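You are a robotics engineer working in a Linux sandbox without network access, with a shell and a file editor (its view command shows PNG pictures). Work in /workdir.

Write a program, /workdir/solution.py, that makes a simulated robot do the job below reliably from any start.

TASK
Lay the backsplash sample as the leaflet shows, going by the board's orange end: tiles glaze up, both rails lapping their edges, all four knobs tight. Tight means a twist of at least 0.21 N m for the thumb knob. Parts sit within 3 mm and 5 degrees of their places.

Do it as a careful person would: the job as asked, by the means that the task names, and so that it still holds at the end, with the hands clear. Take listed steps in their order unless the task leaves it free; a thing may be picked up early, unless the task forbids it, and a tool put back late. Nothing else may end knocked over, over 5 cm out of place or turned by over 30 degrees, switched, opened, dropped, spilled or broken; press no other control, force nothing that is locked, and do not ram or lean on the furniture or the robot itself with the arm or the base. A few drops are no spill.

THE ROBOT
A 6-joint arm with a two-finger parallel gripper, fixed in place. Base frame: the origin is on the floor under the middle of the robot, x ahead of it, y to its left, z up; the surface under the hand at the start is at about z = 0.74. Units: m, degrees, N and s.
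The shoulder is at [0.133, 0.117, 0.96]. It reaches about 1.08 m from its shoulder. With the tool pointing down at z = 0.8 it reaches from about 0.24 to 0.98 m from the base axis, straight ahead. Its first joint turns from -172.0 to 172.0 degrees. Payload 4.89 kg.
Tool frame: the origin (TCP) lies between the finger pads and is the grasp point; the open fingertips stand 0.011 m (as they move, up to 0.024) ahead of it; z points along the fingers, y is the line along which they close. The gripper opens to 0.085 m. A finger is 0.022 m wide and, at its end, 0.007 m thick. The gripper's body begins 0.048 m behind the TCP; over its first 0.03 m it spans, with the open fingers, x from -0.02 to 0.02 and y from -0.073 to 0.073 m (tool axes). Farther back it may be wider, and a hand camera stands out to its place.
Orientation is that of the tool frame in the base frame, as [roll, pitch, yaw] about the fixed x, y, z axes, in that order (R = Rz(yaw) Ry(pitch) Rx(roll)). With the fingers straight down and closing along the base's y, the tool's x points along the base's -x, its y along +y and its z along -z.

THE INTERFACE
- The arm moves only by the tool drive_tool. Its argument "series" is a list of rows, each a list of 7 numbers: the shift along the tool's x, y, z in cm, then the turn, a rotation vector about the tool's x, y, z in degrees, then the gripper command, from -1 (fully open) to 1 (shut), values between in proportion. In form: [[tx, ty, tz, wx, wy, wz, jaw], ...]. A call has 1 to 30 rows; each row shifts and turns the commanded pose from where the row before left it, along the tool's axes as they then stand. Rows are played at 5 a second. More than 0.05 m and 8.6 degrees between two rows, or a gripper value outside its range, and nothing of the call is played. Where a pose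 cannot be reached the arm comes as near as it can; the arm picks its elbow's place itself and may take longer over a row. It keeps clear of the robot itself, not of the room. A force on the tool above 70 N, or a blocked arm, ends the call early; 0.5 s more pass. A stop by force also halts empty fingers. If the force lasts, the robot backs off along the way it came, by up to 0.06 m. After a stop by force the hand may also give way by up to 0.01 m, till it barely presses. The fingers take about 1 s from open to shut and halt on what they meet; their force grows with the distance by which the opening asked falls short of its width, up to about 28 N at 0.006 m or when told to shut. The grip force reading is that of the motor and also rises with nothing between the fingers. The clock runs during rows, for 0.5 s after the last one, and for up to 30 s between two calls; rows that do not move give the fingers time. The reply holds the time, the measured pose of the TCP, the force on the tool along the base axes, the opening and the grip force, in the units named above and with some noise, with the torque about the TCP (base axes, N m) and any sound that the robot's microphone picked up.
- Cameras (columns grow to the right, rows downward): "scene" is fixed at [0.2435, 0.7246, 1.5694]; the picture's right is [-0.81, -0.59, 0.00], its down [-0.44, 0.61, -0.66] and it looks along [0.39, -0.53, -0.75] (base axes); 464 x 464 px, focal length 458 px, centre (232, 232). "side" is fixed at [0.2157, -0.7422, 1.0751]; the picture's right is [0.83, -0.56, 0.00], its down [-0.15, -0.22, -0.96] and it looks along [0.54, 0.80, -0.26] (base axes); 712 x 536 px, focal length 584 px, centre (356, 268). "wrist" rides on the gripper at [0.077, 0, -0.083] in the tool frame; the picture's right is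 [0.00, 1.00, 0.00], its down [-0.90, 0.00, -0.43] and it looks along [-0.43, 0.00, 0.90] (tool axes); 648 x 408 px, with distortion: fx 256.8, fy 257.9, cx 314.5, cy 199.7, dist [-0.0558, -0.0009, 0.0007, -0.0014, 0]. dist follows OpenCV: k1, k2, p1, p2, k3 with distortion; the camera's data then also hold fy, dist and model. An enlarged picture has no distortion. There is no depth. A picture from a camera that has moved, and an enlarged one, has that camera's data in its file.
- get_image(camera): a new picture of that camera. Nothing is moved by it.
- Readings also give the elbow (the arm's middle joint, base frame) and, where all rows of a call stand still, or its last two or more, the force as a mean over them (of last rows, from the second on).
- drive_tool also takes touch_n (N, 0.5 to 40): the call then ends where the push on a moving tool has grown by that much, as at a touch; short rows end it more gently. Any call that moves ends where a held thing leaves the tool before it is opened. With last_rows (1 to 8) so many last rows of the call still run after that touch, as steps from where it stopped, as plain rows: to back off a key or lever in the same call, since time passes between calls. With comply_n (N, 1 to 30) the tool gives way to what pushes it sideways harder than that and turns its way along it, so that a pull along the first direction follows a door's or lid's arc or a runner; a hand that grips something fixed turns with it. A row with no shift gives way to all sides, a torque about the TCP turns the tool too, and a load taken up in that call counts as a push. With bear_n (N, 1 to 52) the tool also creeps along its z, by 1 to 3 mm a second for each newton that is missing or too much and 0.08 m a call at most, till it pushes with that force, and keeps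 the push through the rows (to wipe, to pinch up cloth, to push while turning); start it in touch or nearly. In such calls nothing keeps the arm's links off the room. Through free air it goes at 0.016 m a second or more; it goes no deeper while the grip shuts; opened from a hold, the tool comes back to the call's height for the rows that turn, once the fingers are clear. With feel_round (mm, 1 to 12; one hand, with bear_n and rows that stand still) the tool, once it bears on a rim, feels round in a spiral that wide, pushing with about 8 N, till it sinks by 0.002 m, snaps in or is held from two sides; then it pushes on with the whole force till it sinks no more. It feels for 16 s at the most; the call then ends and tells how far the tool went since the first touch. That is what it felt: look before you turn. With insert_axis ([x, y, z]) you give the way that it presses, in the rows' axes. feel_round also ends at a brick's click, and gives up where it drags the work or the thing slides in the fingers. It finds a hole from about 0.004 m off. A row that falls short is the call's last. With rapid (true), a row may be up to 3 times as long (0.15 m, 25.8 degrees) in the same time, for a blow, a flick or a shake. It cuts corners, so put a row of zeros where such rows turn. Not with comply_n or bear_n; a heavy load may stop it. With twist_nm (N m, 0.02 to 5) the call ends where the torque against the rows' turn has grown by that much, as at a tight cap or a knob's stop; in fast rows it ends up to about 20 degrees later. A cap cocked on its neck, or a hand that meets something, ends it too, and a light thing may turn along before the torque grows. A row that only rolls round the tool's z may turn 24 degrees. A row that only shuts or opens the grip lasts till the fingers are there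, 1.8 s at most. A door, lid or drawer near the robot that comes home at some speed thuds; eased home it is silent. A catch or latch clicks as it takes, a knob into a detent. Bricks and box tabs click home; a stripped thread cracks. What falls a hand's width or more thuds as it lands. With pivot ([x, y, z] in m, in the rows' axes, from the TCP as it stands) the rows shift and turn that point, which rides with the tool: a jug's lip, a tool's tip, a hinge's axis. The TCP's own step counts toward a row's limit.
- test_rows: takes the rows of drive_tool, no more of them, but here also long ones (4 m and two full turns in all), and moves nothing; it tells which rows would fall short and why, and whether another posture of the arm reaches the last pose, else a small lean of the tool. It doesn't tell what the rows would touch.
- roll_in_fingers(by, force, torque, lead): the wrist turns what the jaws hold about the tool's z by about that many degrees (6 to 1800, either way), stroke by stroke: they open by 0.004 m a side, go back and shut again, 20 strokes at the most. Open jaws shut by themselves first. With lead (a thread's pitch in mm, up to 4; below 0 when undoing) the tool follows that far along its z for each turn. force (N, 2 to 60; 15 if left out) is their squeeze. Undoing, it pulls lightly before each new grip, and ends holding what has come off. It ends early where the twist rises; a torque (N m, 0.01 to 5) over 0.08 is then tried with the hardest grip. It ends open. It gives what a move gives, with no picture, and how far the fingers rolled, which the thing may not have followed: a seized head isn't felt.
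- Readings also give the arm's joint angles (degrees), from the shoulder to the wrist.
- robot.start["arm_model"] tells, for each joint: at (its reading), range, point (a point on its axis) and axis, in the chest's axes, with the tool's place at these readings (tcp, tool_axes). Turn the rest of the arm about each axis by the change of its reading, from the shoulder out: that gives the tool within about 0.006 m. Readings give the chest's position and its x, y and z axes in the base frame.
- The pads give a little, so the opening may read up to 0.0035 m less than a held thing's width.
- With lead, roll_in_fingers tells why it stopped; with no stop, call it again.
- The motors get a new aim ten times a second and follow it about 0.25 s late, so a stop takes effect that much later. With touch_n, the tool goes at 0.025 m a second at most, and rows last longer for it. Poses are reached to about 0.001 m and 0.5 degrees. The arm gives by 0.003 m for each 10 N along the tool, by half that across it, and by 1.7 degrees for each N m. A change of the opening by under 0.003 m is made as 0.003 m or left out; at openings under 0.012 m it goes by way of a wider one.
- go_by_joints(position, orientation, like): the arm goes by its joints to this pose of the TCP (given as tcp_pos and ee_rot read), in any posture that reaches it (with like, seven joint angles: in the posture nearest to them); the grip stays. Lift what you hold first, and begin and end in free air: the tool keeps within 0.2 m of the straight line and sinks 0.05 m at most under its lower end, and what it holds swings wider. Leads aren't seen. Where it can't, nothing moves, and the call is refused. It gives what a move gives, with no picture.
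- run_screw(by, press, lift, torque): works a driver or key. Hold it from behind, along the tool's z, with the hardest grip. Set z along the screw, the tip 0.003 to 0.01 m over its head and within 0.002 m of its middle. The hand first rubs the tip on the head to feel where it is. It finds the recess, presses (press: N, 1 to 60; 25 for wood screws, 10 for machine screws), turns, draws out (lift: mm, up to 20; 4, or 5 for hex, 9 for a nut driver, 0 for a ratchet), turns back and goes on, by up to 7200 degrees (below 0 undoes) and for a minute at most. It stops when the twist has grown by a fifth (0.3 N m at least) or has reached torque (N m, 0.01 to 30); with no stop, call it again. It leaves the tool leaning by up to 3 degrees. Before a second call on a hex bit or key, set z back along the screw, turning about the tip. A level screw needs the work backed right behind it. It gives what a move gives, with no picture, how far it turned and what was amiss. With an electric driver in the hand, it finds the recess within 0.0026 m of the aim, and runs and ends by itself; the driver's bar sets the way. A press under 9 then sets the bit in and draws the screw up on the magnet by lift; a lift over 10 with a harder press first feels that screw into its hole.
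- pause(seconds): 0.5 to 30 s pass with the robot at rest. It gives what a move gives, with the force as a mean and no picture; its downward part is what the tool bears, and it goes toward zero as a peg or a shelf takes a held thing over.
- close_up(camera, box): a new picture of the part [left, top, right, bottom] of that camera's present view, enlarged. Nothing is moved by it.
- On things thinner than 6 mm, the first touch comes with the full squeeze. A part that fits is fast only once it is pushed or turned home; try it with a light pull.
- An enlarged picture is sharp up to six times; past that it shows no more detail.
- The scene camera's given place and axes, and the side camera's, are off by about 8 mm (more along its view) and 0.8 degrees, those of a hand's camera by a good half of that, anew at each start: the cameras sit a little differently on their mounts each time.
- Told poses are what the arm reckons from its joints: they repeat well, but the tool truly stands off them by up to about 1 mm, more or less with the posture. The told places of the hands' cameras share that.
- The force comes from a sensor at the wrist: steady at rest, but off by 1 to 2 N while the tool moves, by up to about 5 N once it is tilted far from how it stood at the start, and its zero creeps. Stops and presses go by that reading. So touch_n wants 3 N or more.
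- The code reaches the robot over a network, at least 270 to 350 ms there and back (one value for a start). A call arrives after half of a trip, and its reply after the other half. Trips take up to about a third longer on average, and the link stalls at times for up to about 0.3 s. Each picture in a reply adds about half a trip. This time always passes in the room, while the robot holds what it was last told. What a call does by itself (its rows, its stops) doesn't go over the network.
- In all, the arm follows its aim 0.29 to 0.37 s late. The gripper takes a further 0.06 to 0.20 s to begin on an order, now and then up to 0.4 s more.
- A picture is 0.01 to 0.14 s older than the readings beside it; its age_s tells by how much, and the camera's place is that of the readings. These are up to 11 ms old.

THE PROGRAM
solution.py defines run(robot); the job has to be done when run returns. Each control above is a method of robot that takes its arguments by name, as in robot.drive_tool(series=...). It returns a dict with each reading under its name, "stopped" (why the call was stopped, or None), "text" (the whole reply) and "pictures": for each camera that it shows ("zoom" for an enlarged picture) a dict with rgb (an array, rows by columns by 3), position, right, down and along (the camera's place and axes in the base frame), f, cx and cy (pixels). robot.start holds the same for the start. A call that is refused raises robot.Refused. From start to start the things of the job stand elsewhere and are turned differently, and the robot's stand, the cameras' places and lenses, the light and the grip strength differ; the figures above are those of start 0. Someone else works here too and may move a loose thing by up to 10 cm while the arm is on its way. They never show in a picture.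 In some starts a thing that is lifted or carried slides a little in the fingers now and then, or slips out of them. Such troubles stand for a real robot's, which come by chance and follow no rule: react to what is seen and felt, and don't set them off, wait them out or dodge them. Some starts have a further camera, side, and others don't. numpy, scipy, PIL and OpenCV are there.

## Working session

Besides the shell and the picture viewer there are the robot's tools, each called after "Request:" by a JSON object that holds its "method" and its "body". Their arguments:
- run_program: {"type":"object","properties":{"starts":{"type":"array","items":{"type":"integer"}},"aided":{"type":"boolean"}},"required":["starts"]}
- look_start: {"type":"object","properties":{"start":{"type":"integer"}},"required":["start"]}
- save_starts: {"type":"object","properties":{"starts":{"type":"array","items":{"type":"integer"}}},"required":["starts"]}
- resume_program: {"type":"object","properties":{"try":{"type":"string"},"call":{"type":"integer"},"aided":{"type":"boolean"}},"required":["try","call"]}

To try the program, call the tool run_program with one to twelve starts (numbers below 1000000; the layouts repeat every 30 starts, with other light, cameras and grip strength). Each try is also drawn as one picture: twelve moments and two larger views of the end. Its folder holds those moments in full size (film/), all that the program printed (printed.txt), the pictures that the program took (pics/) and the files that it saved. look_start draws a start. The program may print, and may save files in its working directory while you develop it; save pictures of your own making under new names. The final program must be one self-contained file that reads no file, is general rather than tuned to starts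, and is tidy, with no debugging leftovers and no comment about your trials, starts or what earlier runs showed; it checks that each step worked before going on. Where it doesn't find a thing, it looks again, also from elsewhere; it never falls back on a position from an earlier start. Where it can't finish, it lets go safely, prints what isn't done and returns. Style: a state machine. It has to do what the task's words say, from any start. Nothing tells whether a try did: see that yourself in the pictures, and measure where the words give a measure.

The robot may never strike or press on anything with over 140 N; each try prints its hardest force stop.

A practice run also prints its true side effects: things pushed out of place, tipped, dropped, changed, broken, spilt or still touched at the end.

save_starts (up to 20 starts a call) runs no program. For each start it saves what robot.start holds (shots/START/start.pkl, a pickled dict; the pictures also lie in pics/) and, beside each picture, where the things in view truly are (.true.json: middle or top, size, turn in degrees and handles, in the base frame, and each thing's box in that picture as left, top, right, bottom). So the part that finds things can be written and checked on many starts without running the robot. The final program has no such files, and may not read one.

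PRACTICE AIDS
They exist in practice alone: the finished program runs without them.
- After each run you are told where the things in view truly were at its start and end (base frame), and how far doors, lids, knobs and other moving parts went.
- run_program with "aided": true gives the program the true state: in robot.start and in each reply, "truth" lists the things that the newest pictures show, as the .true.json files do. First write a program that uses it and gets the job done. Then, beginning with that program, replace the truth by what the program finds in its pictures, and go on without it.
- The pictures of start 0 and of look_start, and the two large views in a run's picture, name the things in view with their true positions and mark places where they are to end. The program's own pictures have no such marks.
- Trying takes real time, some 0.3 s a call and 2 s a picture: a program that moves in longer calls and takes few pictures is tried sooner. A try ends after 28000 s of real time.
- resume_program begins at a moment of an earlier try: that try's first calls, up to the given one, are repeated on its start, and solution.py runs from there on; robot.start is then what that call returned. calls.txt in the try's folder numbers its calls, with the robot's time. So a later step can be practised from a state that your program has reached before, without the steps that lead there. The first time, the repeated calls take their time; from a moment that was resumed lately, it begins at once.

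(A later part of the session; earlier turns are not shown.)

View /tmp/m.png

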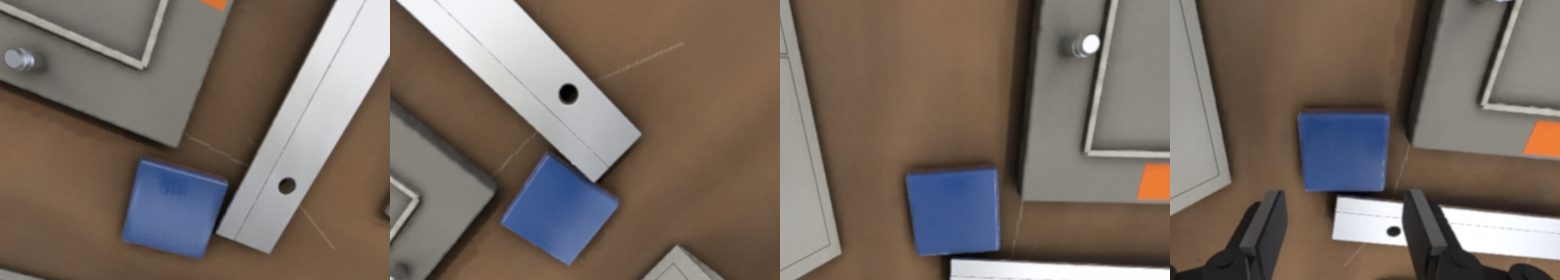

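```bash
cd /workdir && wc -l src/*.py && cat src/a_head.py src/b_vision.py
```

```text
  269 src/a_head.py
  353 src/b_vision.py
  169 src/c_map.py
  171 src/d_arm.py
  278 src/e_table.py
  178 src/f_hand.py
  423 src/g_job.py
 1841 total
"""Lays the backsplash sample: tiles into their pockets, rails over the studs, knobs tight.

The work is a state machine (class Job). Everything is found with the wrist camera: a survey from
above maps the table, and edge fits in close pictures give the poses that are gripped and laid.
Lengths are in metres and angles in degrees, in the base frame unless a name says otherwise.
"""
import itertools
from collections import Counter, namedtuple

import cv2
import numpy as np
from scipy.ndimage import gaussian_filter1d
from scipy.spatial.transform import Rotation

# ---------------------------------------------------------------------------------------------
# The kit. The board's frame lies on its floor, in the middle of the ribs; x points away from the
# orange end. A part's frame lies in the middle of its top; x runs along it, a rail's lip is at +y.
# ---------------------------------------------------------------------------------------------

TABLE_Z = 0.740
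BOARD_X, BOARD_Y, BOARD_THICK, BOARD_ROUND = (-0.2028, 0.1828), 0.112, 0.020, 0.001
ORANGE_X = -0.190
RIB_WIDTH, RIB_HEIGHT = 0.003, 0.004
RIBS = [((-0.1755, y), (0.1755, y)) for y in (-0.0825, 0.0825)] + [
    ((side * x0, y0), (side * x1, y1)) for side in (-1, 1) for x0, y0, x1, y1 in (
        (0.0105, -0.0825, 0.0105, 0.0825), (0.1755, -0.0825, 0.1755, 0.0825),
        (0.0655, -0.0275, 0.0655, 0.0825), (0.1205, -0.0825, 0.1205, 0.0275),
        (0.0655, 0.0275, 0.1755, 0.0275), (0.0105, -0.0275, 0.1205, -0.0275))]
STUDS = [(x, y) for y in (-0.0975, 0.0975) for x in (-0.130, 0.130)]
STUD_RADIUS, STUD_HEIGHT = 0.004, 0.028

SIZE = {"liner": (0.160, 0.016, 0.013), "blue": (0.050, 0.050, 0.013),
        "green": (0.105, 0.050, 0.013), "white": (0.105, 0.050, 0.013),
        "rail": (0.340, 0.034, 0.017), "knob": (0.0295, 0.0295, 0.017)}
TILES = ("liner", "blue", "green", "white")
SAME_AFTER = {"knob": 15, "blue": 90, "liner": 180, "green": 180, "white": 180, "rail": 360}  # turns
GLAZE_DEPTH, GLAZE_ROUND = 0.008, 0.0025
RAIL_HOLES, RAIL_HOLE_RADIUS = ((-0.130, -0.0055), (0.130, -0.0055)), 0.005
RAIL_LIP_WIDTH, RAIL_LIP_THICK = 0.011, 0.004
KNOB_BORE_RADIUS, KNOB_COLLAR_RADIUS, KNOB_GRIP_HEIGHT = 0.0042, 0.0095, 0.012

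# The leaflet's steps, in its order: what goes where on the board, and how it is turned.
Slot = namedtuple("Slot", "kind x y angle")
SLOTS = [Slot("liner", 0.0, 0.0, 90), Slot("blue", -0.093, 0.0, 0), Slot("blue", 0.093, 0.0, 0),
         Slot("green", -0.1205, 0.055, 0), Slot("green", -0.0655, -0.055, 0),
         Slot("green", 0.038, 0.0275, 90), Slot("green", 0.148, -0.0275, 90),
         Slot("white", -0.038, 0.0275, 90), Slot("white", -0.148, -0.0275, 90),
         Slot("white", 0.1205, 0.055, 0), Slot("white", 0.0655, -0.055, 0),
         Slot("rail", 0.0, 0.092, 180), Slot("rail", 0.0, -0.092, 0),
         *[Slot("knob", x, y, 0) for x, y in STUDS]]

LEAFLET_HALF_WIDTH, LEAFLET_DEPTH, LEAFLET_HEIGHT, LEAFLET_SLOPE = 0.21, 0.18, 0.27, 62


class Trouble(Exception):
    """A step went otherwise than planned; the job looks at the table afresh."""


# ---------------------------------------------------------------------------------------------
# Geometry
# ---------------------------------------------------------------------------------------------

UP = np.array([0.0, 0.0, 1.0])
UPRIGHT = np.eye(3)
FAN = np.stack([np.cos(np.radians(np.arange(0, 360, 0.5))),
                np.sin(np.radians(np.arange(0, 360, 0.5)))], axis=1)


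def rotation(vector):
    return Rotation.from_rotvec(vector, degrees=True).as_matrix()


def rotation_vector(matrix):
    return Rotation.from_matrix(matrix).as_rotvec(degrees=True)


def about_z(angle):
    return rotation([0.0, 0.0, angle])


def heading(angle):
    return about_z(angle)[:, 0]


def angle_of(vector):
    return float(np.degrees(np.arctan2(vector[1], vector[0])))


def wrap(angle, period=360):
    return (angle + period / 2) % period - period / 2


def unit(vectors):
    return vectors / np.maximum(np.linalg.norm(vectors, axis=-1, keepdims=True), 1e-12)


def lattice(*axes):
    return np.array(list(itertools.product(*axes)), float)


def ring(radius, z, count=24):
    return np.column_stack([radius * FAN[::len(FAN) // count], np.full(count, z)])


def gap(moving, fixed, shifts=((0.0, 0.0),), swept=False):
    """Distance in plan between two convex point sets, for each shift (or sweep) of the first."""
    room = (FAN @ fixed[:, :2].T).min(axis=1) - (FAN @ moving[:, :2].T).max(axis=1)
    advance = np.asarray(shifts)[:, :2] @ FAN.T
    return (room - (np.maximum(advance, 0) if swept else advance)).max(axis=1)


def below(points, z):
    """What is lower than z of a convex point set."""
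    low, high = points[points[:, 2] < z][:, None], points[points[:, 2] >= z][None]
    cuts = low + (high - low) * ((z - low[..., 2:]) / (high - low)[..., 2:])
    return np.vstack([low[:, 0], cuts.reshape(-1, 3)])


class Frame:
    """A rigid pose: origin p and axes R."""

    def __init__(self, p, R):
        self.p, self.R = np.array(p, float), np.array(R, float)

    def __matmul__(self, other):
        return Frame(self.outer(other.p), self.R @ other.R)

    def inverse(self):
        return Frame(-self.R.T @ self.p, self.R.T)

    def outer(self, points):
        return np.asarray(points) @ self.R.T + self.p

    def inner(self, points):
        return (np.asarray(points) - self.p) @ self.R

    def nudged(self, shift, turn=(0.0, 0.0, 0.0)):
        """The frame shifted along and turned about its own axes."""
        return self @ Frame(shift, rotation(turn))

    @property
    def angle(self):
        return angle_of(self.R[:, 0])

    @property
    def slant(self):
        return float(np.degrees(np.arccos(min(1.0, abs(self.R[2, 2])))))


def level(x, y, z, angle=0.0):
    return Frame([x, y, z], about_z(angle))


def body_of(kind):
    """Corner points of a part, in its own frame."""
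    length, width, height = SIZE[kind]
    if kind == "knob":
        return np.vstack([ring(width / 2, z) for z in (0.0, -height)])
    return lattice((-length / 2, length / 2), (-width / 2, width / 2), (0.0, -height))


def attitude_of(up):
    """Axes, in a part's frame, of the face that looks most nearly this way: z out of it, x along it."""
    axis = np.argmax(abs(up))
    normal, along = np.sign(up[axis]) * np.eye(3)[axis], np.eye(3)[2 if axis == 0 else 0]
    return np.column_stack([along, np.cross(normal, along), normal])


def attitudes_of(kind):
    """The ways that a part may lie after a fall, upright first."""
    sides = {"knob": (90,), "rail": (90,), "liner": (90, 270)}.get(kind, ())
    return [attitude_of(up) for up in (UP, -UP, *map(heading, sides))]


def upper_face(kind, attitude):
    """Frame and size of the block that the fingers can grip of a part lying in this attitude."""
    length, width, height = SIZE[kind]
    lip = RAIL_LIP_WIDTH if kind == "rail" and attitude[2, 2] < 1 else 0.0
    block = lattice((-length / 2, length / 2), (-width / 2, width / 2 - lip),
                    (0.0, -KNOB_GRIP_HEIGHT if kind == "knob" else -height)) @ attitude
    return Frame(attitude @ [*block.mean(axis=0)[:2], block[:, 2].max()], attitude), np.ptp(block, axis=0)


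class Part:
    def __init__(self, kind, frame):
        self.kind, self.frame = kind, frame
        self.measured = False  # whether the frame is known well enough to grip the part

    @property
    def body(self):
        return self.frame.outer(body_of(self.kind))

    @property
    def attitude(self):
        return attitude_of(self.frame.R[2])

    @property
    def upright(self):
        return self.attitude[2, 2] > 0

    @property
    def top(self):
        return self.frame @ upper_face(self.kind, self.attitude)[0]


def resting(kind, attitude, x, y, floor, angle):
    """A part that lies in an attitude on a level floor, with the middle of its upper face at x, y."""
    frame = level(x, y, 0.0, angle) @ upper_face(kind, attitude)[0].inverse()
    return Part(kind, Frame(frame.p + (floor - frame.outer(body_of(kind))[:, 2].min()) * UP, frame.R))


def seat_of(slot):
    """The pose of a laid part in the board's frame."""
    under = SIZE["rail"][2] if slot.kind == "knob" else 0.0
    return level(slot.x, slot.y, under + SIZE[slot.kind][2], slot.angle)


BOARD_BODY = lattice(BOARD_X, (-BOARD_Y, BOARD_Y), (0.0, -BOARD_THICK))
STUD_BODIES = [np.vstack([ring(STUD_RADIUS, z, 8) for z in (0.0, STUD_HEIGHT)]) + [x, y, 0.0]
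               for x, y in STUDS]
LEAFLET_BODY = np.vstack([
    lattice((0.0, LEAFLET_DEPTH), (-LEAFLET_HALF_WIDTH, LEAFLET_HALF_WIDTH), (0.0,)),
    lattice((LEAFLET_HEIGHT / np.tan(np.radians(LEAFLET_SLOPE)), LEAFLET_DEPTH),
            (-LEAFLET_HALF_WIDTH, LEAFLET_HALF_WIDTH), (LEAFLET_HEIGHT,))])


def leaflet_distance(leaflet, points):
    """How far the nearest point is from the leaflet's stand (frame: middle of its foot, x back)."""
    x, y, z = leaflet.inner(points).T
    slope = np.radians(LEAFLET_SLOPE)
    return float(np.max([z * np.cos(slope) - x * np.sin(slope), x - LEAFLET_DEPTH,
                         abs(y) - LEAFLET_HALF_WIDTH, z - LEAFLET_HEIGHT], axis=0).min())


# ---------------------------------------------------------------------------------------------
# The hand's shape, in the tool's frame
# ---------------------------------------------------------------------------------------------

WIDE_OPEN = 0.085
FINGER_HALF_WIDTH, PAD_THICK, FINGER_THICK = 0.011, 0.007, 0.014


def tip_ahead(opening):
    """How far the fingertips stand ahead of the TCP."""
    return float(np.interp(opening, [0.0, 0.0172, 0.0304, 0.0512, 0.0685, 0.0853],
                           [0.0239, 0.0242, 0.0233, 0.0206, 0.0166, 0.0107]))


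def finger_bodies(opening):
    inner, tip, across = opening / 2, tip_ahead(opening), (-FINGER_HALF_WIDTH, FINGER_HALF_WIDTH)
    finger = np.vstack([lattice(across, (inner, inner + PAD_THICK), (tip,)),
                        lattice(across, (inner, inner + FINGER_THICK), (tip - 0.003, tip - 0.04))])
    return [finger, finger * [1, -1, 1]]


def gripper_bodies(opening):
    inner, tip = opening / 2, tip_ahead(opening)
    link = np.vstack([lattice((-0.02, 0.02), (inner, inner + 0.033), (tip - 0.040,)),
                      lattice((-0.02, 0.02), (0.009, 0.073), (-0.072,))])
    palm = lattice((-0.02, 0.02), (-0.04, 0.04), (-0.047, -0.072))
    return [*finger_bodies(opening), link, link * [1, -1, 1], palm]


CAMERA_AND_WRIST = np.vstack([lattice((0.055, 0.11), (-0.025, 0.025), (-0.06, -0.125)),
                              lattice((-0.065,), (-0.025, 0.025), (-0.095, -0.15)),
                              *[ring(0.048, z, 12) for z in (-0.08, -0.13, -0.18)],
                              *[ring(0.065, z, 12) for z in (-0.21, -0.26, -0.31)]])


# ---------------------------------------------------------------------------------------------
# Pictures and edge fits
# ---------------------------------------------------------------------------------------------

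Edges = namedtuple("Edges", "points along outward step weight")
Found = namedtuple("Found", "points across offsets weight strength slack")
Fit = namedtuple("Fit", "frame support")
Piece = namedtuple("Piece", "normals offsets rounding warm points along faces weight")

# The colour step to be expected across an edge, going outward, as weights on light, warmth and green.
ANY_STEP, DARKER, BRIGHTER = (0.0, 0.0, 0.0), (-2.0, 0.0, 0.0), (2.0, 0.0, 0.0)
REDDER, WARMER = (0.0, 0.8, -0.7), (0.0, 1.0, 0.0)
BLOOM = 0.0002  # by this much a shiny edge seems to stand out
EDGE_NOISE = 0.00015
LYING = (0.006, 0.006, 1e-5, 1e-3, 1e-3, 8.0)  # how far a fit may stray: on the level, or in all ways
ANYHOW = (0.006, 0.006, 0.006, 8.0, 8.0, 8.0)
CONVINCING, PLAUSIBLE = 0.7, 0.55
COLOUR_AXES = np.array([[0.2, 0.2, 0.2], [1.0, 0.0, -1.0], [-0.6, 1.2, -0.6]], np.float32)


def light_and_hue(rgb):
    """Light, warmth and green of colours; the latter two hardly change with shade."""
    hue = 130 * np.log(rgb + 20) @ COLOUR_AXES[1:].T
    return np.concatenate([rgb @ COLOUR_AXES[:1].T, hue], axis=-1)


class View:
    """A wrist picture, with the tool's pose and the camera's mount correction."""

    def __init__(self, picture, tool, opening, mount):
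        self.rgb = picture["rgb"].astype(np.float32)
        axes = np.stack([picture["right"], picture["down"], picture["along"]], axis=1)
        self.told = Frame(picture["position"], Rotation.from_matrix(axes).as_matrix())
        self.focal, self.centre = picture["f"], np.array([picture["cx"], picture["cy"]]) - 0.5
        self.tool, self.opening = tool, opening
        self.remount(mount)

    def remount(self, mount):
        self.eye = self.told @ mount

    def project(self, points):
        local = self.eye.inner(points)
        pixels = local[..., :2] / np.maximum(local[..., 2:], 1e-3) * self.focal + self.centre
        return np.clip(pixels, -2e4, 2e4).astype(np.float32)

    def sample(self, points, image=None):
        image = self.rgb if image is None else image
        return cv2.remap(image, self.project(points), None, cv2.INTER_LINEAR)

    def clear_mask(self, bodies=(), hand_margin=0.0015):
        """1 where neither the gripper nor one of the bodies is in the way."""
        mask = np.ones(self.rgb.shape[:2], np.float32)
        hand = [self.tool.outer(body) for body in gripper_bodies(self.opening)]
        for group, margin in ((hand, int(hand_margin / 0.1 * self.focal)), (bodies, 1)):
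            for body in group:
                hull = cv2.convexHull(np.round(self.project(body)).astype(np.int32))
                cv2.fillConvexPoly(mask, hull, 0)
                cv2.polylines(mask, [hull], True, 0, 2 * margin + 1)
        return mask


def straight_edge(start, end, outward, step, weight=1.0, pitch=0.003):
    start, end = np.asarray(start, float), np.asarray(end, float)
    count = max(2, int(np.linalg.norm(end - start) / pitch))
    return Edges(np.linspace(start, end, count), *[np.tile(value, (count, 1)) for value in
                                                   (unit(end - start), outward, step)],
                 np.full(count, weight / count))


def round_edge(centre, radius, step, weight=1.0, count=36):
    outward = ring(1.0, 0.0, count)
    return Edges(centre + radius * outward, np.cross(UP, outward), outward,
                 np.tile(step, (count, 1)), np.full(count, weight / count))


def joined(tables):
    return type(tables[0])(*[np.concatenate(column) for column in zip(*tables)])


def chosen(edges, keep):
    return Edges(*[column[keep] for column in edges])


def block_edges(xs, ys, eye, rounding, depth, far_step, near_step, near_weight, inset):
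    """Outline of a block: the top's rounded edge where a side is hidden, else a line on the side."""
    edges = []
    corners = np.array([(xs[0], ys[0], 0), (xs[1], ys[0], 0), (xs[1], ys[1], 0), (xs[0], ys[1], 0)])
< truncated lines 366-375 >
...ong + shift,
                                   outward, step, weight))
    return edges


def part_edges(kind, eye):
    """The edges of a part that show from the eye, all in the part's frame."""
    length, width, _ = SIZE[kind]
    bloom = BLOOM if kind in ("liner", "white", "rail") else 0.0
    xs, ys = [(-size / 2 - bloom, size / 2 + bloom) for size in (length, width)]
    if kind in TILES:
        clay_shows = 0.02 if kind == "liner" else 0.4  # in shade, clay is as dark as the black glaze
        return joined(block_edges(xs, ys, eye, GLAZE_ROUND, GLAZE_DEPTH, ANY_STEP, REDDER, clay_shows, 0.003))
    if kind == "rail":
        holes = [round_edge([x, y, 0.0], RAIL_HOLE_RADIUS - BLOOM, BRIGHTER, 2.0) for x, y in RAIL_HOLES]
        return joined(block_edges(xs, ys, eye, 0.0, 0.0, ANY_STEP, ANY_STEP, 0.5, 0.002) + holes)
    rim = round_edge(np.zeros(3), width / 2, BRIGHTER, 2.0, 72)
    facing = rim.outward @ eye > width / 2
    rim.points[facing, 2] = -KNOB_GRIP_HEIGHT
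    rim.weight[facing] *= 0.3
    return joined([rim, round_edge(np.zeros(3), KNOB_BORE_RADIUS, ANY_STEP, 2.0)])


def prism(outline, top, bottom, rounding=0.0, warm=False):
    """A convex piece of a part: its faces, and points along its edges with the two faces at each."""
    upper, lower = [np.column_stack([outline[:, :2], np.full(len(outline), z)]) for z in (top, bottom)]
    ahead = np.roll(upper, -1, axis=0) - upper
    sides, rows = unit(np.cross(ahead, UP)), []
    for i, side in enumerate(sides):
        for start, span, other in ((upper[i], ahead[i], UP), (lower[i], ahead[i], -UP),
                                   (upper[i], lower[i] - upper[i], sides[i - 1])):
            length = np.linalg.norm(span)
            count = int(np.clip(length / 0.004, 1, 24))
            rows += [(start + (k + 0.5) / count * span, span / length, (side, other), length ** 0.7 / count)
                     for k in range(count)]
    return Piece(np.vstack([sides, UP, -UP]), np.append(np.sum(sides * upper, axis=1), [top, -bottom]),
                 rounding, warm, *map(np.array, zip(*rows)))


def pieces_of(kind):
    """A part as convex pieces; clay and brass are warm in colour."""
    length, width, height = SIZE[kind]
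    if kind == "knob":
        return [prism(ring(width / 2, 0.0, 16), 0.0, -KNOB_GRIP_HEIGHT),
                prism(ring(KNOB_COLLAR_RADIUS, 0.0, 16), -KNOB_GRIP_HEIGHT, -height, warm=True)]
    outline = np.array([(-1, -1), (1, -1), (1, 1), (-1, 1)]) * [length / 2, width / 2]
    if kind == "rail":
        crease = width / 2 - RAIL_LIP_WIDTH
        return [prism(np.minimum(outline, [length, crease]), 0.0, -height),
                prism(np.maximum(outline, [-length, crease]), 0.0, -RAIL_LIP_THICK)]
    return [prism(outline, 0.0, -GLAZE_DEPTH, GLAZE_ROUND / 2), prism(outline, -GLAZE_DEPTH, -height, warm=True)]


PIECES = {kind: pieces_of(kind) for kind in SIZE}


def in_sight(points, eye, piece):
    """For each point, whether its line to the eye passes the piece by."""
    room, speed = piece.offsets - points @ piece.normals.T, unit(eye - points) @ piece.normals.T
    meets = room / np.where(speed == 0, 1e-9, speed)
    enters = np.where(speed < 0, meets, 0.0).max(axis=1).clip(0)
    return np.where(speed >= 0, meets, np.inf).min(axis=1) < enters + 0.0005


def solid_edges(kind, eye):
    """The edges of a part that show from an eye on any side of it, in the part's frame."""
    edges = []
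    for piece, other in itertools.permutations(PIECES[kind]):
        rays, corner = unit(eye - piece.points), piece.faces.sum(axis=1)
        facing = (np.einsum("nc,nfc->nf", rays, piece.faces) > 0).sum(axis=1)
        outward = unit(np.cross(piece.along, rays))
        outward *= np.sign(np.sum(outward * corner, axis=1, keepdims=True))
        crease = (facing == 2) & (np.linalg.norm(corner, axis=1) < 1.5) & (piece.rounding == 0)
        edges.append(chosen(Edges(piece.points + piece.rounding * (outward - corner), piece.along, outward,
                                  np.zeros_like(outward), piece.weight * np.where(crease, 0.3, 1.0)),
                            ((facing == 1) | crease) & in_sight(piece.points, eye, other)))
    holes, radius = {"rail": (RAIL_HOLES, RAIL_HOLE_RADIUS), "knob": ([(0, 0)], KNOB_BORE_RADIUS)}.get(kind, ([], 0))
    z = 0.0 if eye[2] > 0 else -SIZE[kind][2]
    return joined(edges + [round_edge([x, y, z], radius, ANY_STEP, 0.1, 12) for x, y in holes
                           if abs(unit(eye - [x, y, z])[2]) > 0.4])


def board_edges(eye):
    """The ribs' edges and the board's outline as they show from the eye, in the board's frame."""
    edges = block_edges(BOARD_X, (-BOARD_Y, BOARD_Y), eye, BOARD_ROUND, BOARD_THICK,
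                        WARMER, WARMER, 0.2, 0.01)
    edges = [chosen(edge, (edge.points[:, 0] > ORANGE_X) | (abs(edge.points[:, 1]) > 0.06)) for edge in edges]
    for start, end in RIBS:
        start, end = np.array([*start, RIB_HEIGHT]), np.array([*end, RIB_HEIGHT])
        along = unit(end - start)
        for outward in (np.cross(along, UP), np.cross(UP, along)):
            hidden_side = (eye - start) @ outward < RIB_WIDTH / 2
            shift = outward * RIB_WIDTH / 2
            edges.append(straight_edge(start + 0.005 * along + shift, end - 0.005 * along + shift,
                                       outward, DARKER, 1.0 if hidden_side else 0.3, 0.004))
    return joined(edges)


def measure_edges(view, mask, frame, edges, reach):
    """Seeks each visible edge point across its edge, up to reach from where the frame puts it."""
    points, along = frame.outer(edges.points), edges.along @ frame.R.T
    across = unit(np.cross(along, points - view.eye.p))
    across *= np.sign(np.sum(across * (edges.outward @ frame.R.T), axis=1, keepdims=True))
    nearby = points[:, None] + np.array([-0.001, 0.0, 0.001])[:, None] * across[:, None]
    seen = view.sample(nearby, mask).min(axis=1) > 0.99
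    if not seen.any():
        return Found(points[seen], across[seen], *np.zeros((4, 0)))
    points, along, across, edges = points[seen], along[seen], across[seen], chosen(edges, seen)

    distance = view.eye.inner(points)[:, 2]
    pitch = float(np.median(distance)) / view.focal / 2
    half = int(reach / pitch) + 2
    offsets = np.arange(-half - 5, half + 6) * pitch
    probes = points[:, None] + offsets[:, None] * across[:, None]
    profile = np.mean([view.sample(probes + k * pitch * along[:, None]) for k in (-2, 0, 2)], axis=0)
    slope = gaussian_filter1d(light_and_hue(profile), 1.8, axis=1, order=1)[:, 5:-5]
    response = np.where(edges.step.any(axis=1)[:, None], np.einsum("nsc,nc->ns", slope, edges.step),
                        np.linalg.norm(slope, axis=2))
    response *= view.sample(probes[:, 5:-5], mask) > 0.99
    before, middle, after = response[:, :-2], response[:, 1:-1], response[:, 2:]
    offsets = offsets[6:-6]
    peaks = middle * ((middle >= before) & (middle > after))
    rows, best = np.arange(len(points)), np.argmax(peaks * np.exp(-0.5 * (offsets / reach) ** 2), axis=1)
    before, middle, after = before[rows, best], middle[rows, best], after[rows, best]
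    found = offsets[best] + pitch * np.clip(
        0.5 * (after - before) / np.maximum(2 * middle - before - after, 1e-6), -1, 1)
    return Found(points, across, found, edges.weight, np.clip((peaks[rows, best] - 0.7) / 1.5, 0, 1),
                 np.clip(distance / 0.13, 1.0, 1.7))


def motion_rows(frame, found):
    """How a shift and a turn of the frame move the edge points across their edges."""
    across = found.across @ frame.R
    return np.hstack([across, np.radians(np.cross(frame.inner(found.points), across))])


def robust_step(rows, found, spread, drift, scale):
    """Least-squares step that sheds outliers; spread and drift are the prior's width and offset."""
    step = np.zeros(rows.shape[1])
    for tolerance in scale * np.array([1.0, 0.7, 0.5, 0.4, 0.4]):
        misfit = (found.offsets - rows @ step) / (tolerance * found.slack)
        trust = found.weight * found.strength / (1 + misfit ** 2) ** 2 / (EDGE_NOISE * found.slack) ** 2
        step = np.linalg.solve(rows.T @ (trust[:, None] * rows) + np.diag(1 / spread ** 2),
                               rows.T @ (trust * found.offsets) - drift / spread ** 2)
    in_place = (found.strength > 0.1) & (abs(found.offsets - rows @ step) < 0.0006 * found.slack)
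    return step, float(np.average(in_place, weights=found.weight))


def fit_edges(views, model, guess, spread, reach, covers=()):
    """Fits a model's pose to its edges in the views.

    spread says how far the pose may stray from the guess, along and about each of its axes.
    The fit's support is the share of the visible edges that were found in their place.
    """
    masks = [view.clear_mask(covers) for view in views]
    frame, spread = guess, np.array(spread, float)
    for span in (reach, reach, (reach + 0.0012) / 2, (reach + 0.0036) / 4, 0.0012, 0.0012):
        found = joined([measure_edges(view, mask, frame, model(frame.inner(view.eye.p)), span)
                        for view, mask in zip(views, masks)])
        if len(found.points) < 10:
            return Fit(guess, 0.0)
        moved = guess.inverse() @ frame
        step, support = robust_step(motion_rows(frame, found), found, spread,
                                    np.concatenate([moved.p, rotation_vector(moved.R)]), span)
        frame = frame.nudged(step[:3], step[3:])
    return Fit(frame, support)


def fit_part(views, kind, guess, spread, reach, covers=()):
    """Fits a part's pose; the spread is along and about the axes of its upper face."""
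    part = Part(kind, guess)
    edges_of = part_edges if part.upright else solid_edges
    spread = (np.reshape(spread, (2, 3)) @ abs(part.attitude).T).ravel()
    return fit_edges(views, lambda eye: edges_of(kind, eye), guess, spread, reach, covers)


def best_fit(views, part, covers):
    """The best of the fits that start from several turns of a roughly known part that lies flat."""
    turns = {"knob": (0,), "rail": (0, 180), "blue": (0, 15, -15)}.get(part.kind, (0, 5, -5))
    fits = [fit_part(views, part.kind, part.frame.nudged(np.zeros(3), turn * UP), LYING, reach, covers)
            for turn in turns for reach in (0.005, 0.011)]
    return max([fit_part(views, part.kind, fit.frame, LYING, 0.003, covers) for fit in fits],
               key=lambda fit: fit.support)


def right_way_up(views, kind, frame):
    """The share of a part's visible surface that is warm or not, as it should be in this pose."""
    agrees = []
    for view, (piece, other) in itertools.product(views, itertools.permutations(PIECES[kind])):
        eye = frame.inner(view.eye.p)
        points = (piece.points[:, None] - 0.002 * piece.faces[:, ::-1]).reshape(-1, 3)
        shown = np.sum(unit(eye - points) * piece.faces.reshape(-1, 3), axis=1) > 0.5
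        points = frame.outer(points[shown & in_sight(points, eye, other)])[None]
        if points.size:
            red, green, blue = view.sample(points)[view.sample(points, view.clear_mask()) > 0.99].T
            agrees += list((red - blue > 0.12 * (red + green + blue)) == piece.warm)
    return float(np.mean(agrees)) if agrees else 0.0


def search_pose(views, part, table_z):
    """The best fit near a roughly known place, with the part on any face, at any height and slant."""
    kind, place, fits = part.kind, part.top, []
    ways = [(attitude, turn) for attitude in attitudes_of(kind) for turn in range(0, 360, {
        "rail": 180, "knob": 360 if attitude[2, 2] else 45}.get(kind, 360))]
    tilts = [np.zeros(3)] + [side * min(20, 2 / size) * axis for side in (1, -1)
                             for size, axis in zip(SIZE[kind], np.eye(3)[1::-1]) if size > 0.04]
    for (attitude, turn), rise, tilt in itertools.product(ways, np.arange(0, 0.05, 0.011), tilts):
        guess = resting(kind, attitude, *place.p[:2], table_z + rise, place.angle + turn)
        frame = guess.top.nudged(np.zeros(3), tilt) @ guess.top.inverse() @ guess.frame
        fits.append(fit_edges(views, lambda eye: solid_edges(kind, eye), frame, ANYHOW, 0.009))
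    fits = [fit_edges(views, lambda eye: solid_edges(kind, eye), fit.frame, ANYHOW, reach)
            for fit in sorted(fits, key=lambda fit: -fit.support)[:12] for reach in (0.003, 0.006)]
    best = max((Fit(fit.frame, fit.support * right_way_up(views, kind, fit.frame)) for fit in fits
                if fit.frame.outer(body_of(kind))[:, 2].min() > table_z - 0.004),
               key=lambda fit: fit.support, default=Fit(part.frame, 0.0))
    return Fit(refined(views, Part(kind, best.frame), table_z), best.support)


def refined(views, part, table_z):
    """A closer fit of a part's pose; one that is all but at rest on the table is set on it."""
    kind = part.kind
    if kind == "knob":
        part = Part(kind, part.frame.nudged(np.zeros(3), angle_of(part.frame.R[2]) * UP))
    free = fit_part(views, kind, part.frame, ANYHOW, 0.002)
    part = Part(kind, free.frame)
    at_rest = resting(kind, part.attitude, *part.top.p[:2], table_z, part.top.angle)
    flat = fit_part(views, kind, at_rest.frame, LYING, 0.003)
    raised = part.top.p[2] - at_rest.top.p[2]
    return flat.frame if raised < 0.002 or raised < 0.005 and flat.support > free.support - 0.1 else free.frame


def has_colour(views, kind, frame):
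    """Whether a tile's top has the colour of its kind; highlights may whiten much of it."""
    if kind not in ("blue", "green", "white") or not Part(kind, frame).upright:
        return True
    face = frame.outer(lattice(*[np.linspace(-0.45, 0.45, 12) * size for size in SIZE[kind][:2]], (0.0,)))[None]
    red, green, blue = np.vstack([view.sample(face)[view.sample(face, view.clear_mask()) > 0.99] for view in views]).T
    shares = {"blue": np.mean(blue > 1.25 * red), "green": np.mean((green > 1.12 * red) & (green > 1.08 * blue))}
    return shares[kind] > 0.1 if kind in shares else max(shares.values()) < 0.1


def fit_mount(views, board, mount):
    """Fits the board's pose and the camera's mount together, to views from several sides."""
    spread = np.array([0.01, 0.01, 1e-6, 1e-4, 1e-4, 2.0, 0.01, 0.01, 0.01, 1.0, 1.0, 1.0])
    for span in (0.016, 0.012, 0.008, 0.004, 0.002, 0.0012, 0.0012):
        finds, rows = [], []
        for view in views:
            view.remount(mount)
            mask = view.clear_mask([board.outer(stud) for stud in STUD_BODIES])
            finds.append(measure_edges(view, mask, board, board_edges(board.inner(view.eye.p)), span))
            rows.append(np.hstack([motion_rows(board, finds[-1]), -motion_rows(view.eye, finds[-1])]))
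        drift = np.concatenate([np.zeros(6), mount.p, rotation_vector(mount.R)])
        step, support = robust_step(np.vstack(rows), joined(finds), spread, drift, span)
        board, mount = board.nudged(step[:3], step[3:6]), mount.nudged(step[6:9], step[9:])
    return Fit(board, support), mount
```

```bash
cd /workdir && cat src/c_map.py src/d_arm.py
```

```text
# ---------------------------------------------------------------------------------------------
# The map of the table
# ---------------------------------------------------------------------------------------------

TABLE_COLOUR = np.array([150.0, 116.0, 84.0], np.float32)
MAP_CORNER, MAP_SHAPE, MAP_PITCH = np.array([0.30, -0.80]), (500, 880), 0.002


def ramp(values, low, high):
    return np.clip((values - low) / (high - low), 0, 1).astype(np.float32)


def largest_patch(mask):
    count, labels, stats, _ = cv2.connectedComponentsWithStats(mask.astype(np.uint8))
    return labels == 1 + np.argmax(stats[1:, cv2.CC_STAT_AREA]) if count > 1 else mask > 0


def cells_under(points):
    """Marks the map's cells under a convex point set."""
    corners = np.rint((points[:, :2] - MAP_CORNER) / MAP_PITCH)[:, ::-1].astype(np.int32)
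    return cv2.fillConvexPoly(np.zeros(MAP_SHAPE, np.uint8), cv2.convexHull(np.ascontiguousarray(corners)), 1)


class Mosaic:
    """The views seen from straight above on the plane at height z, sorted into colours.

    Each cell takes the median of the views, which rids it of the glaze's highlights.
    """

    def __init__(self, views, z, covers=()):
        cells = np.moveaxis(np.indices(MAP_SHAPE), 0, -1) * MAP_PITCH + MAP_CORNER
        points = np.dstack([cells, np.full(MAP_SHAPE, z)])
        colours, weights = [], []
        for view in views:
            colour = view.sample(points)
            steepness = unit(view.eye.p - points)[..., 2]
            seen = (view.sample(points, view.clear_mask(covers, 0.006)) > 0.99) & (steepness > 0.5)
            red, green, blue = np.moveaxis(colour, -1, 0)
            wood = seen & (red - blue > 0.25 * red) & (abs(green - (red + blue) / 2) < 0.2 * (red - blue))
            if wood.sum() > 2000:
                colours.append(colour * TABLE_COLOUR / np.median(colour[wood], axis=0))
                weights.append((seen * steepness ** 4).astype(np.float32))
        if not colours:
            raise Trouble("the table doesn't show in the pictures")
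        colours, weights = np.array(colours), np.array(weights)
        order = np.argsort(colours.sum(axis=-1), axis=0)
        piled = np.cumsum(np.take_along_axis(weights, order, axis=0), axis=0)
        median = np.take_along_axis(order, (piled < piled[-1] / 2).sum(axis=0)[None], axis=0)
        self.colour = np.take_along_axis(colours, median[..., None], axis=0)[0]
        self.colour[piled[-1] == 0] = 0
        self.like = {name: layer * (piled[-1] > 0) for name, layer in self.sorted_colours().items()}

    def sorted_colours(self):
        red, green, blue = np.moveaxis(self.colour, -1, 0)
        total = red + green + blue + 1
        light, warm, leafy = total / TABLE_COLOUR.sum(), (red - blue) / total, (green - red) / total
        grey = ramp(warm, 0.14, 0.09) * ramp(warm, -0.2, -0.12) * ramp(leafy, 0.08, 0.04)
        return {"table": ramp(abs(warm - 0.19), 0.06, 0.04) * ramp(abs(light - 1), 0.35, 0.25),
                "orange": ramp(warm, 0.27, 0.33) * ramp(light, 0.9, 1.0),
                "clay": ramp(abs(warm - 0.2), 0.08, 0.06) * ramp(light, 1.15, 1.3),
                "brass": ramp(warm, 0.08, 0.14) * ramp(warm + 2 * leafy, 0.01, 0.04),
                "green": ramp(leafy, 0.02, 0.06) * ramp((green - blue) / total, 0.0, 0.04),
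                "blue": ramp(warm, -0.08, -0.16), "white": ramp(light, 1.35, 1.6) * grey,
                "rail": ramp(light, 0.85, 1.05) * grey, "grey": grey,
                "dark": ramp(light, 1.0, 0.8) * grey, "sheen": ramp(light, 1.5, 1.1) * grey}

    @staticmethod
    def places(mask, stride=1):
        return np.argwhere(mask[::stride, ::stride]) * stride * MAP_PITCH + MAP_CORNER

    @staticmethod
    def look_up(layer, centres, angle, points):
        """The layer's values under the points, for each centre that they are laid out about."""
        places = centres[:, None] + np.asarray(points)[:, :2] @ about_z(angle)[:2, :2].T
        cells = np.rint((places - MAP_CORNER) / MAP_PITCH).astype(int)
        return layer[np.clip(cells[..., 0], 0, MAP_SHAPE[0] - 1), np.clip(cells[..., 1], 0, MAP_SHAPE[1] - 1)]

    def best_match(self, layer, centres, angles, inside, outside):
        """Score, centre and angle at which the layer is most present inside and absent outside."""
        best = (0.0, None, None)
        for angle in angles if len(centres) else ():
            scores = (self.look_up(layer, centres, angle, inside).mean(axis=1)
                      - self.look_up(layer, centres, angle, outside).mean(axis=1))
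            if scores.max() > best[0]:
                best = (scores.max(), centres[np.argmax(scores)], angle)
        return best

    def table_outline(self, board):
        """Convex outline of the bare wood that reaches up to the board."""
        wood = cv2.morphologyEx(np.uint8(self.like["table"] > 0.5), cv2.MORPH_OPEN, np.ones((15, 15)))
        labels = cv2.connectedComponents(wood)[1]
        around = cv2.dilate(cells_under(board.outer(BOARD_BODY)), np.ones((101, 101))) & wood
        if not around.any():
            raise Trouble("no table shows around the board")
        return cv2.convexHull(np.float32(self.places(np.isin(labels, labels[around > 0]))))[:, 0]

    def find_board(self):
        """Place and angle of the board, from its orange end and its outline; None if not seen."""
        orange = self.places(largest_patch(self.like["orange"] > 0.5))
        if len(orange) < 150:
            return None
        centres = orange.mean(axis=0) + lattice(*[np.arange(-0.012, 0.0121, 0.002)] * 2)
        outline = joined(block_edges(BOARD_X, (-BOARD_Y, BOARD_Y), UP, 0.0, 0.0, ANY_STEP, ANY_STEP, 1, 0.01))
        points, outward = outline.points[::2] - [ORANGE_X, 0, 0], outline.outward[::2]
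        inside, outside = [np.vstack([points + side * width * outward for width in (0.003, 0.009)])
                           for side in (-1, 1)]
        solid = np.maximum(self.like["grey"], self.like["orange"])
        score, centre, angle = self.best_match(solid, centres, np.arange(0, 360, 1.0), inside, outside)
        return (centre - ORANGE_X * heading(angle)[:2], angle) if score > 0.55 else None

    def find_leaflet(self):
        """Middle and facing of the leaflet's foot; None if not seen."""
        white = self.like["white"] > 0.5
        paper = white & largest_patch(cv2.dilate(np.uint8(white), np.ones((41, 1))))
        if paper.sum() * MAP_PITCH ** 2 < 0.02:
            return None
        rim = self.places(cv2.morphologyEx(np.uint8(paper), cv2.MORPH_GRADIENT, np.ones((3, 3))) > 0, 2)
        along = np.linspace(-1, 1, 41) * (LEAFLET_HALF_WIDTH - 0.008)
        beside = (-LEAFLET_HALF_WIDTH - 0.012, LEAFLET_HALF_WIDTH + 0.012)
        outside = np.vstack([lattice((-0.005,), along), lattice(np.linspace(0.004, 0.02, 5), beside)])
        score, centre, angle = self.best_match(np.float32(paper), rim, np.arange(-45, 46, 1.0),
                                               lattice((0.005, 0.012), along), outside)
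        return (centre, angle) if score > 0.6 else None

    def looks_of(self, kind, attitude, on_board):
        """The layer that a part shows in: its own colour, and its underside's if it is upset."""
        layer = self.like[{"knob": "dark", "liner": "dark" if on_board else "sheen"}.get(kind, kind)]
        if attitude[2, 2] > 0 or kind == "rail":
            return layer
        return np.minimum(1, layer + self.like["brass" if kind == "knob" else "clay"])

    def find_parts(self, kind, attitude, layer, allowed):
        """Score, x, y and angle of what has a part's outline in the layer, its middle on allowed cells."""
        length, width, _ = np.ptp(body_of(kind) @ attitude, axis=0)
        core = int(0.6 * width / MAP_PITCH)
        centres = self.places((cv2.blur(layer, (core, core)) > 0.55) & allowed, 1 if width < 0.03 else 2)
        if kind == "knob" and attitude[2, 2]:
            inside, angles = np.vstack([ring(0.007, 0.0, 8), ring(0.012, 0.0, 16)]), [0.0]
            sides = [round_edge(np.zeros(3), width / 2 + 0.002, ANY_STEP, count=24)]
        else:
            inside = lattice(np.linspace(-1, 1, 12) * (length / 2 - 0.004),
                             np.linspace(-1, 1, 4) * (width / 2 - 0.004))
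            angles = np.arange(0, 90 if length == width else 180, 0.25 / length)
            sides = [chosen(side, np.linspace(0, len(side.points) - 1, 6).astype(int)) for side in block_edges(
                (-length / 2, length / 2), (-width / 2, width / 2), UP, 0, 0, ANY_STEP, ANY_STEP, 1, 0.004)]
        outline, matches = joined(sides), []
        for angle in angles:
            fill = self.look_up(layer, centres, angle, inside).mean(axis=1)
            near = centres[fill > 0.7]
            within, beyond = [self.look_up(self.colour, near, angle, outline.points + reach * outline.outward)
                              for reach in (-0.004, 0.005)]
            contrast = np.linalg.norm((within - beyond) @ COLOUR_AXES.T, axis=-1)
            scores = fill[fill > 0.7] * np.mean(contrast / (contrast + 15), axis=1)
            matches += [(score, *centre, angle) for score, centre in zip(scores, near) if score > 0.48]
        found, matches = [], np.array(sorted(matches, reverse=True)).reshape(-1, 4)
        while len(matches):
            score, x, y, angle = matches[0]
            found.append((score, x, y, self.lip_side(x, y, angle) if kind == "rail" else angle))
            local = abs(level(x, y, 0.0, angle).inner(matches[:, 1:] * [1, 1, 0]))
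            matches = matches[(local[:, 0] > length / 2 + 0.4 * width) | (local[:, 1] > 0.85 * width)]
        return found

    def lip_side(self, x, y, angle):
        """A rail's angle, turned so that its holes are where the picture is darkest."""
        spots = [np.add(hole, (slide, 0)) for hole in RAIL_HOLES for slide in np.arange(-0.008, 0.009, 0.002)]
        return min((angle, angle + 180),
                   key=lambda turned: self.look_up(self.colour, np.array([[x, y]]), turned, spots).mean())


# ---------------------------------------------------------------------------------------------
# The arm
# ---------------------------------------------------------------------------------------------

STILL = Frame(np.zeros(3), np.eye(3))
FINGERS_DOWN = np.diag([-1.0, 1.0, -1.0])
SHOULDER = np.array([0.06, 0.0, 0.96])
ARM_LENGTH, ARM_SIDE_STEP, WRIST_STEP, HAND_LENGTH = 0.811, 0.133, 0.0997, 0.242
WRIST_ROLL_LIMIT = 168
UPRIGHT_REACH = 0.910  # from the first joint's axis, with the fingers straight down
TOUCH_N = 3.5


def radius_of(points):
    return np.linalg.norm(np.asarray(points)[..., :2] - SHOULDER[:2], axis=-1)


def bearing_of(point):
    return angle_of(point - SHOULDER)


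class Pose(Frame):
    """A pose of the tool. At yaw 0 the camera faces +x; lean is a rotation vector about x and y."""

    def __init__(self, p, yaw, lean=(0.0, 0.0)):
        self.yaw, self.lean = float(yaw), np.array(lean, float)[:2]
        super().__init__(p, rotation([*self.lean, 0.0]) @ about_z(yaw) @ FINGERS_DOWN)

    def shifted(self, shift):
        return Pose(self.p + shift, self.yaw, self.lean)

    def toward(self, other, share):
        return Pose(self.p + share * (other.p - self.p), self.yaw + share * (other.yaw - self.yaw),
                    self.lean + share * (other.lean - self.lean))

    def steps_to(self, other, step):
        """Poses on the straight way to the other, with a gentle start and end."""
        turn = abs(other.yaw - self.yaw) + np.linalg.norm(other.lean - self.lean)
        count = max(1, int(np.ceil(np.linalg.norm(other.p - self.p) / step)), int(np.ceil(turn / 7.5)))
        shares = np.append(np.arange(count) + 0.5 if count > 2 else np.arange(1, count), count) / count
        return [self.toward(other, share) for share in shares]

    def wrist(self):
        """The first joint's angle, and the places of the wrist's hinge and of the forearm's end."""
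        centre = self.p - HAND_LENGTH * self.R[:, 2]
        first = bearing_of(centre) - np.degrees(np.arcsin(min(1.0, ARM_SIDE_STEP / radius_of(centre))))
        side = heading(first + 90)
        hinge = centre - WRIST_STEP * unit(np.cross(self.R[:, 2], side))
        return first, hinge, hinge - ARM_SIDE_STEP * side

    def within_reach(self):
        first, _, forearm = self.wrist()
        return (np.linalg.norm(forearm - SHOULDER) <= ARM_LENGTH and radius_of(self.p) > 0.3
                and abs(self.yaw - first) <= WRIST_ROLL_LIMIT)


def pose_of(frame, yaw_near):
    """A frame of the tool as a pose, with the yaw that is nearest to the given one."""
    axis = np.cross(-UP, frame.R[:, 2])
    lean = unit(axis) * np.degrees(np.arcsin(min(1.0, np.linalg.norm(axis))))
    yaw = angle_of((rotation(-lean) @ frame.R @ FINGERS_DOWN)[:, 0])
    return Pose(frame.p, yaw_near + wrap(yaw - yaw_near), lean)


def leaning(lean, bearing):
    """The lean that swings the fingers out toward a bearing."""
    return -lean * heading(bearing + 90)


class Arm:
    """Drives the tool to poses. Rows are relative, so it keeps an estimate of the robot's aim."""

    def __init__(self, robot):
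        self.robot, self.reading = robot, robot.start
        self.opening = WIDE_OPEN
        self.mount = STILL
        self.take_stock()

    @property
    def tool(self):
        return Frame(self.reading["tcp_pos"],
                     Rotation.from_euler("xyz", self.reading["ee_rot"], degrees=True).as_matrix())

    @property
    def width(self):
        return self.reading["width"]

    def take_stock(self):
        """Takes the measured pose for the aim, after the robot has gone its own way."""
        joints = self.reading["joint angles"]
        self.aim = self.pose = pose_of(self.tool, joints[0] - joints[-1])

    def drive(self, steps, touch=None):
        """Plays the steps, one a row. Tells whether they ended at a touch."""
        jaw = float(np.clip(1 - 2 * self.opening / WIDE_OPEN, -1, 1))
        rows = [[*(100 * step.p).tolist(), *rotation_vector(step.R).tolist(), jaw] for step in steps]
        for first in range(0, len(rows), 30):
            try:
                self.reading = self.robot.drive_tool(series=rows[first:first + 30],
                                                     **({"touch_n": touch} if touch else {}))
            except self.robot.Refused as refusal:
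                self.take_stock()
                raise Trouble(f"a move was refused: {refusal}")
            stopped = self.reading["stopped"]
            if stopped:
                self.take_stock()
                if "as was asked" not in stopped:
                    raise Trouble(stopped)
                return True
        return False

    def follow(self, poses, touch=None, pressing=False):
        """Goes through the poses. Tells whether it ended at a touch."""
        steps = [before.inverse() @ after for before, after in zip([self.aim, *poses], poses)]
        if self.drive([*steps, STILL], touch):
            self.pose = Pose(self.pose.p, poses[-1].yaw, poses[-1].lean)
            return True
        self.aim = self.pose = poses[-1]
        if not pressing:
            error = self.aim.inverse() @ self.tool
            self.aim = self.aim.nudged(0.6 * error.p, 0.6 * rotation_vector(error.R))
        return False

    def move(self, pose, step=0.035, touch=None, pressing=False):
        return self.follow(self.pose.steps_to(pose, step), touch, pressing)

    def is_at(self, pose, points, tolerance):
        error = self.tool.outer(points) - pose.outer(points)
        return np.linalg.norm(error[:, :2], axis=1).max() < tolerance and abs(error[:, 2].mean()) < 2 * tolerance

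    def settle(self, pose, points, tolerance):
        """Hops up and back till these points of the tool are in place; small steps would stick."""
        for hop in range(12):
            if self.is_at(pose, points, tolerance * 1.07 ** hop):
                break
            self.follow([pose.shifted(0.0025 * UP), pose])

    def feel_down(self, pose, beyond=0.007):
        """Goes down to meet something at the pose. Gives the touch's height over it, or None."""
        near = pose.shifted(0.005 * UP)
        touched = self.pose.p[2] > near.p[2] + 0.001 and self.move(near, 0.004, TOUCH_N + 1)
        if touched or self.move(pose.shifted(-beyond * UP), 0.001, TOUCH_N):
            return self.tool.p[2] - pose.p[2]
        return None

    def grip(self, opening):
        if opening != self.opening:
            self.opening = opening
            self.drive([STILL, STILL])

    def wait(self, seconds):
        self.drive([STILL] * round(5 * seconds))

    def roll(self, **options):
        try:
            self.reading = self.robot.roll_in_fingers(**options)
        except self.robot.Refused as refusal:
            raise Trouble(f"rolling was refused: {refusal}")
        self.opening = self.width
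        self.take_stock()
        return self.reading

    def look(self, box):
        """A picture of this part of the wrist camera's view; a washed-out one is taken again."""
        for _ in range(3):
            picture = self.robot.close_up(camera="wrist", box=list(box))["pictures"]["zoom"]
            if 35 < np.median(picture["rgb"]) < 235:
                break
        return View(picture, self.tool, self.width, self.mount)
```

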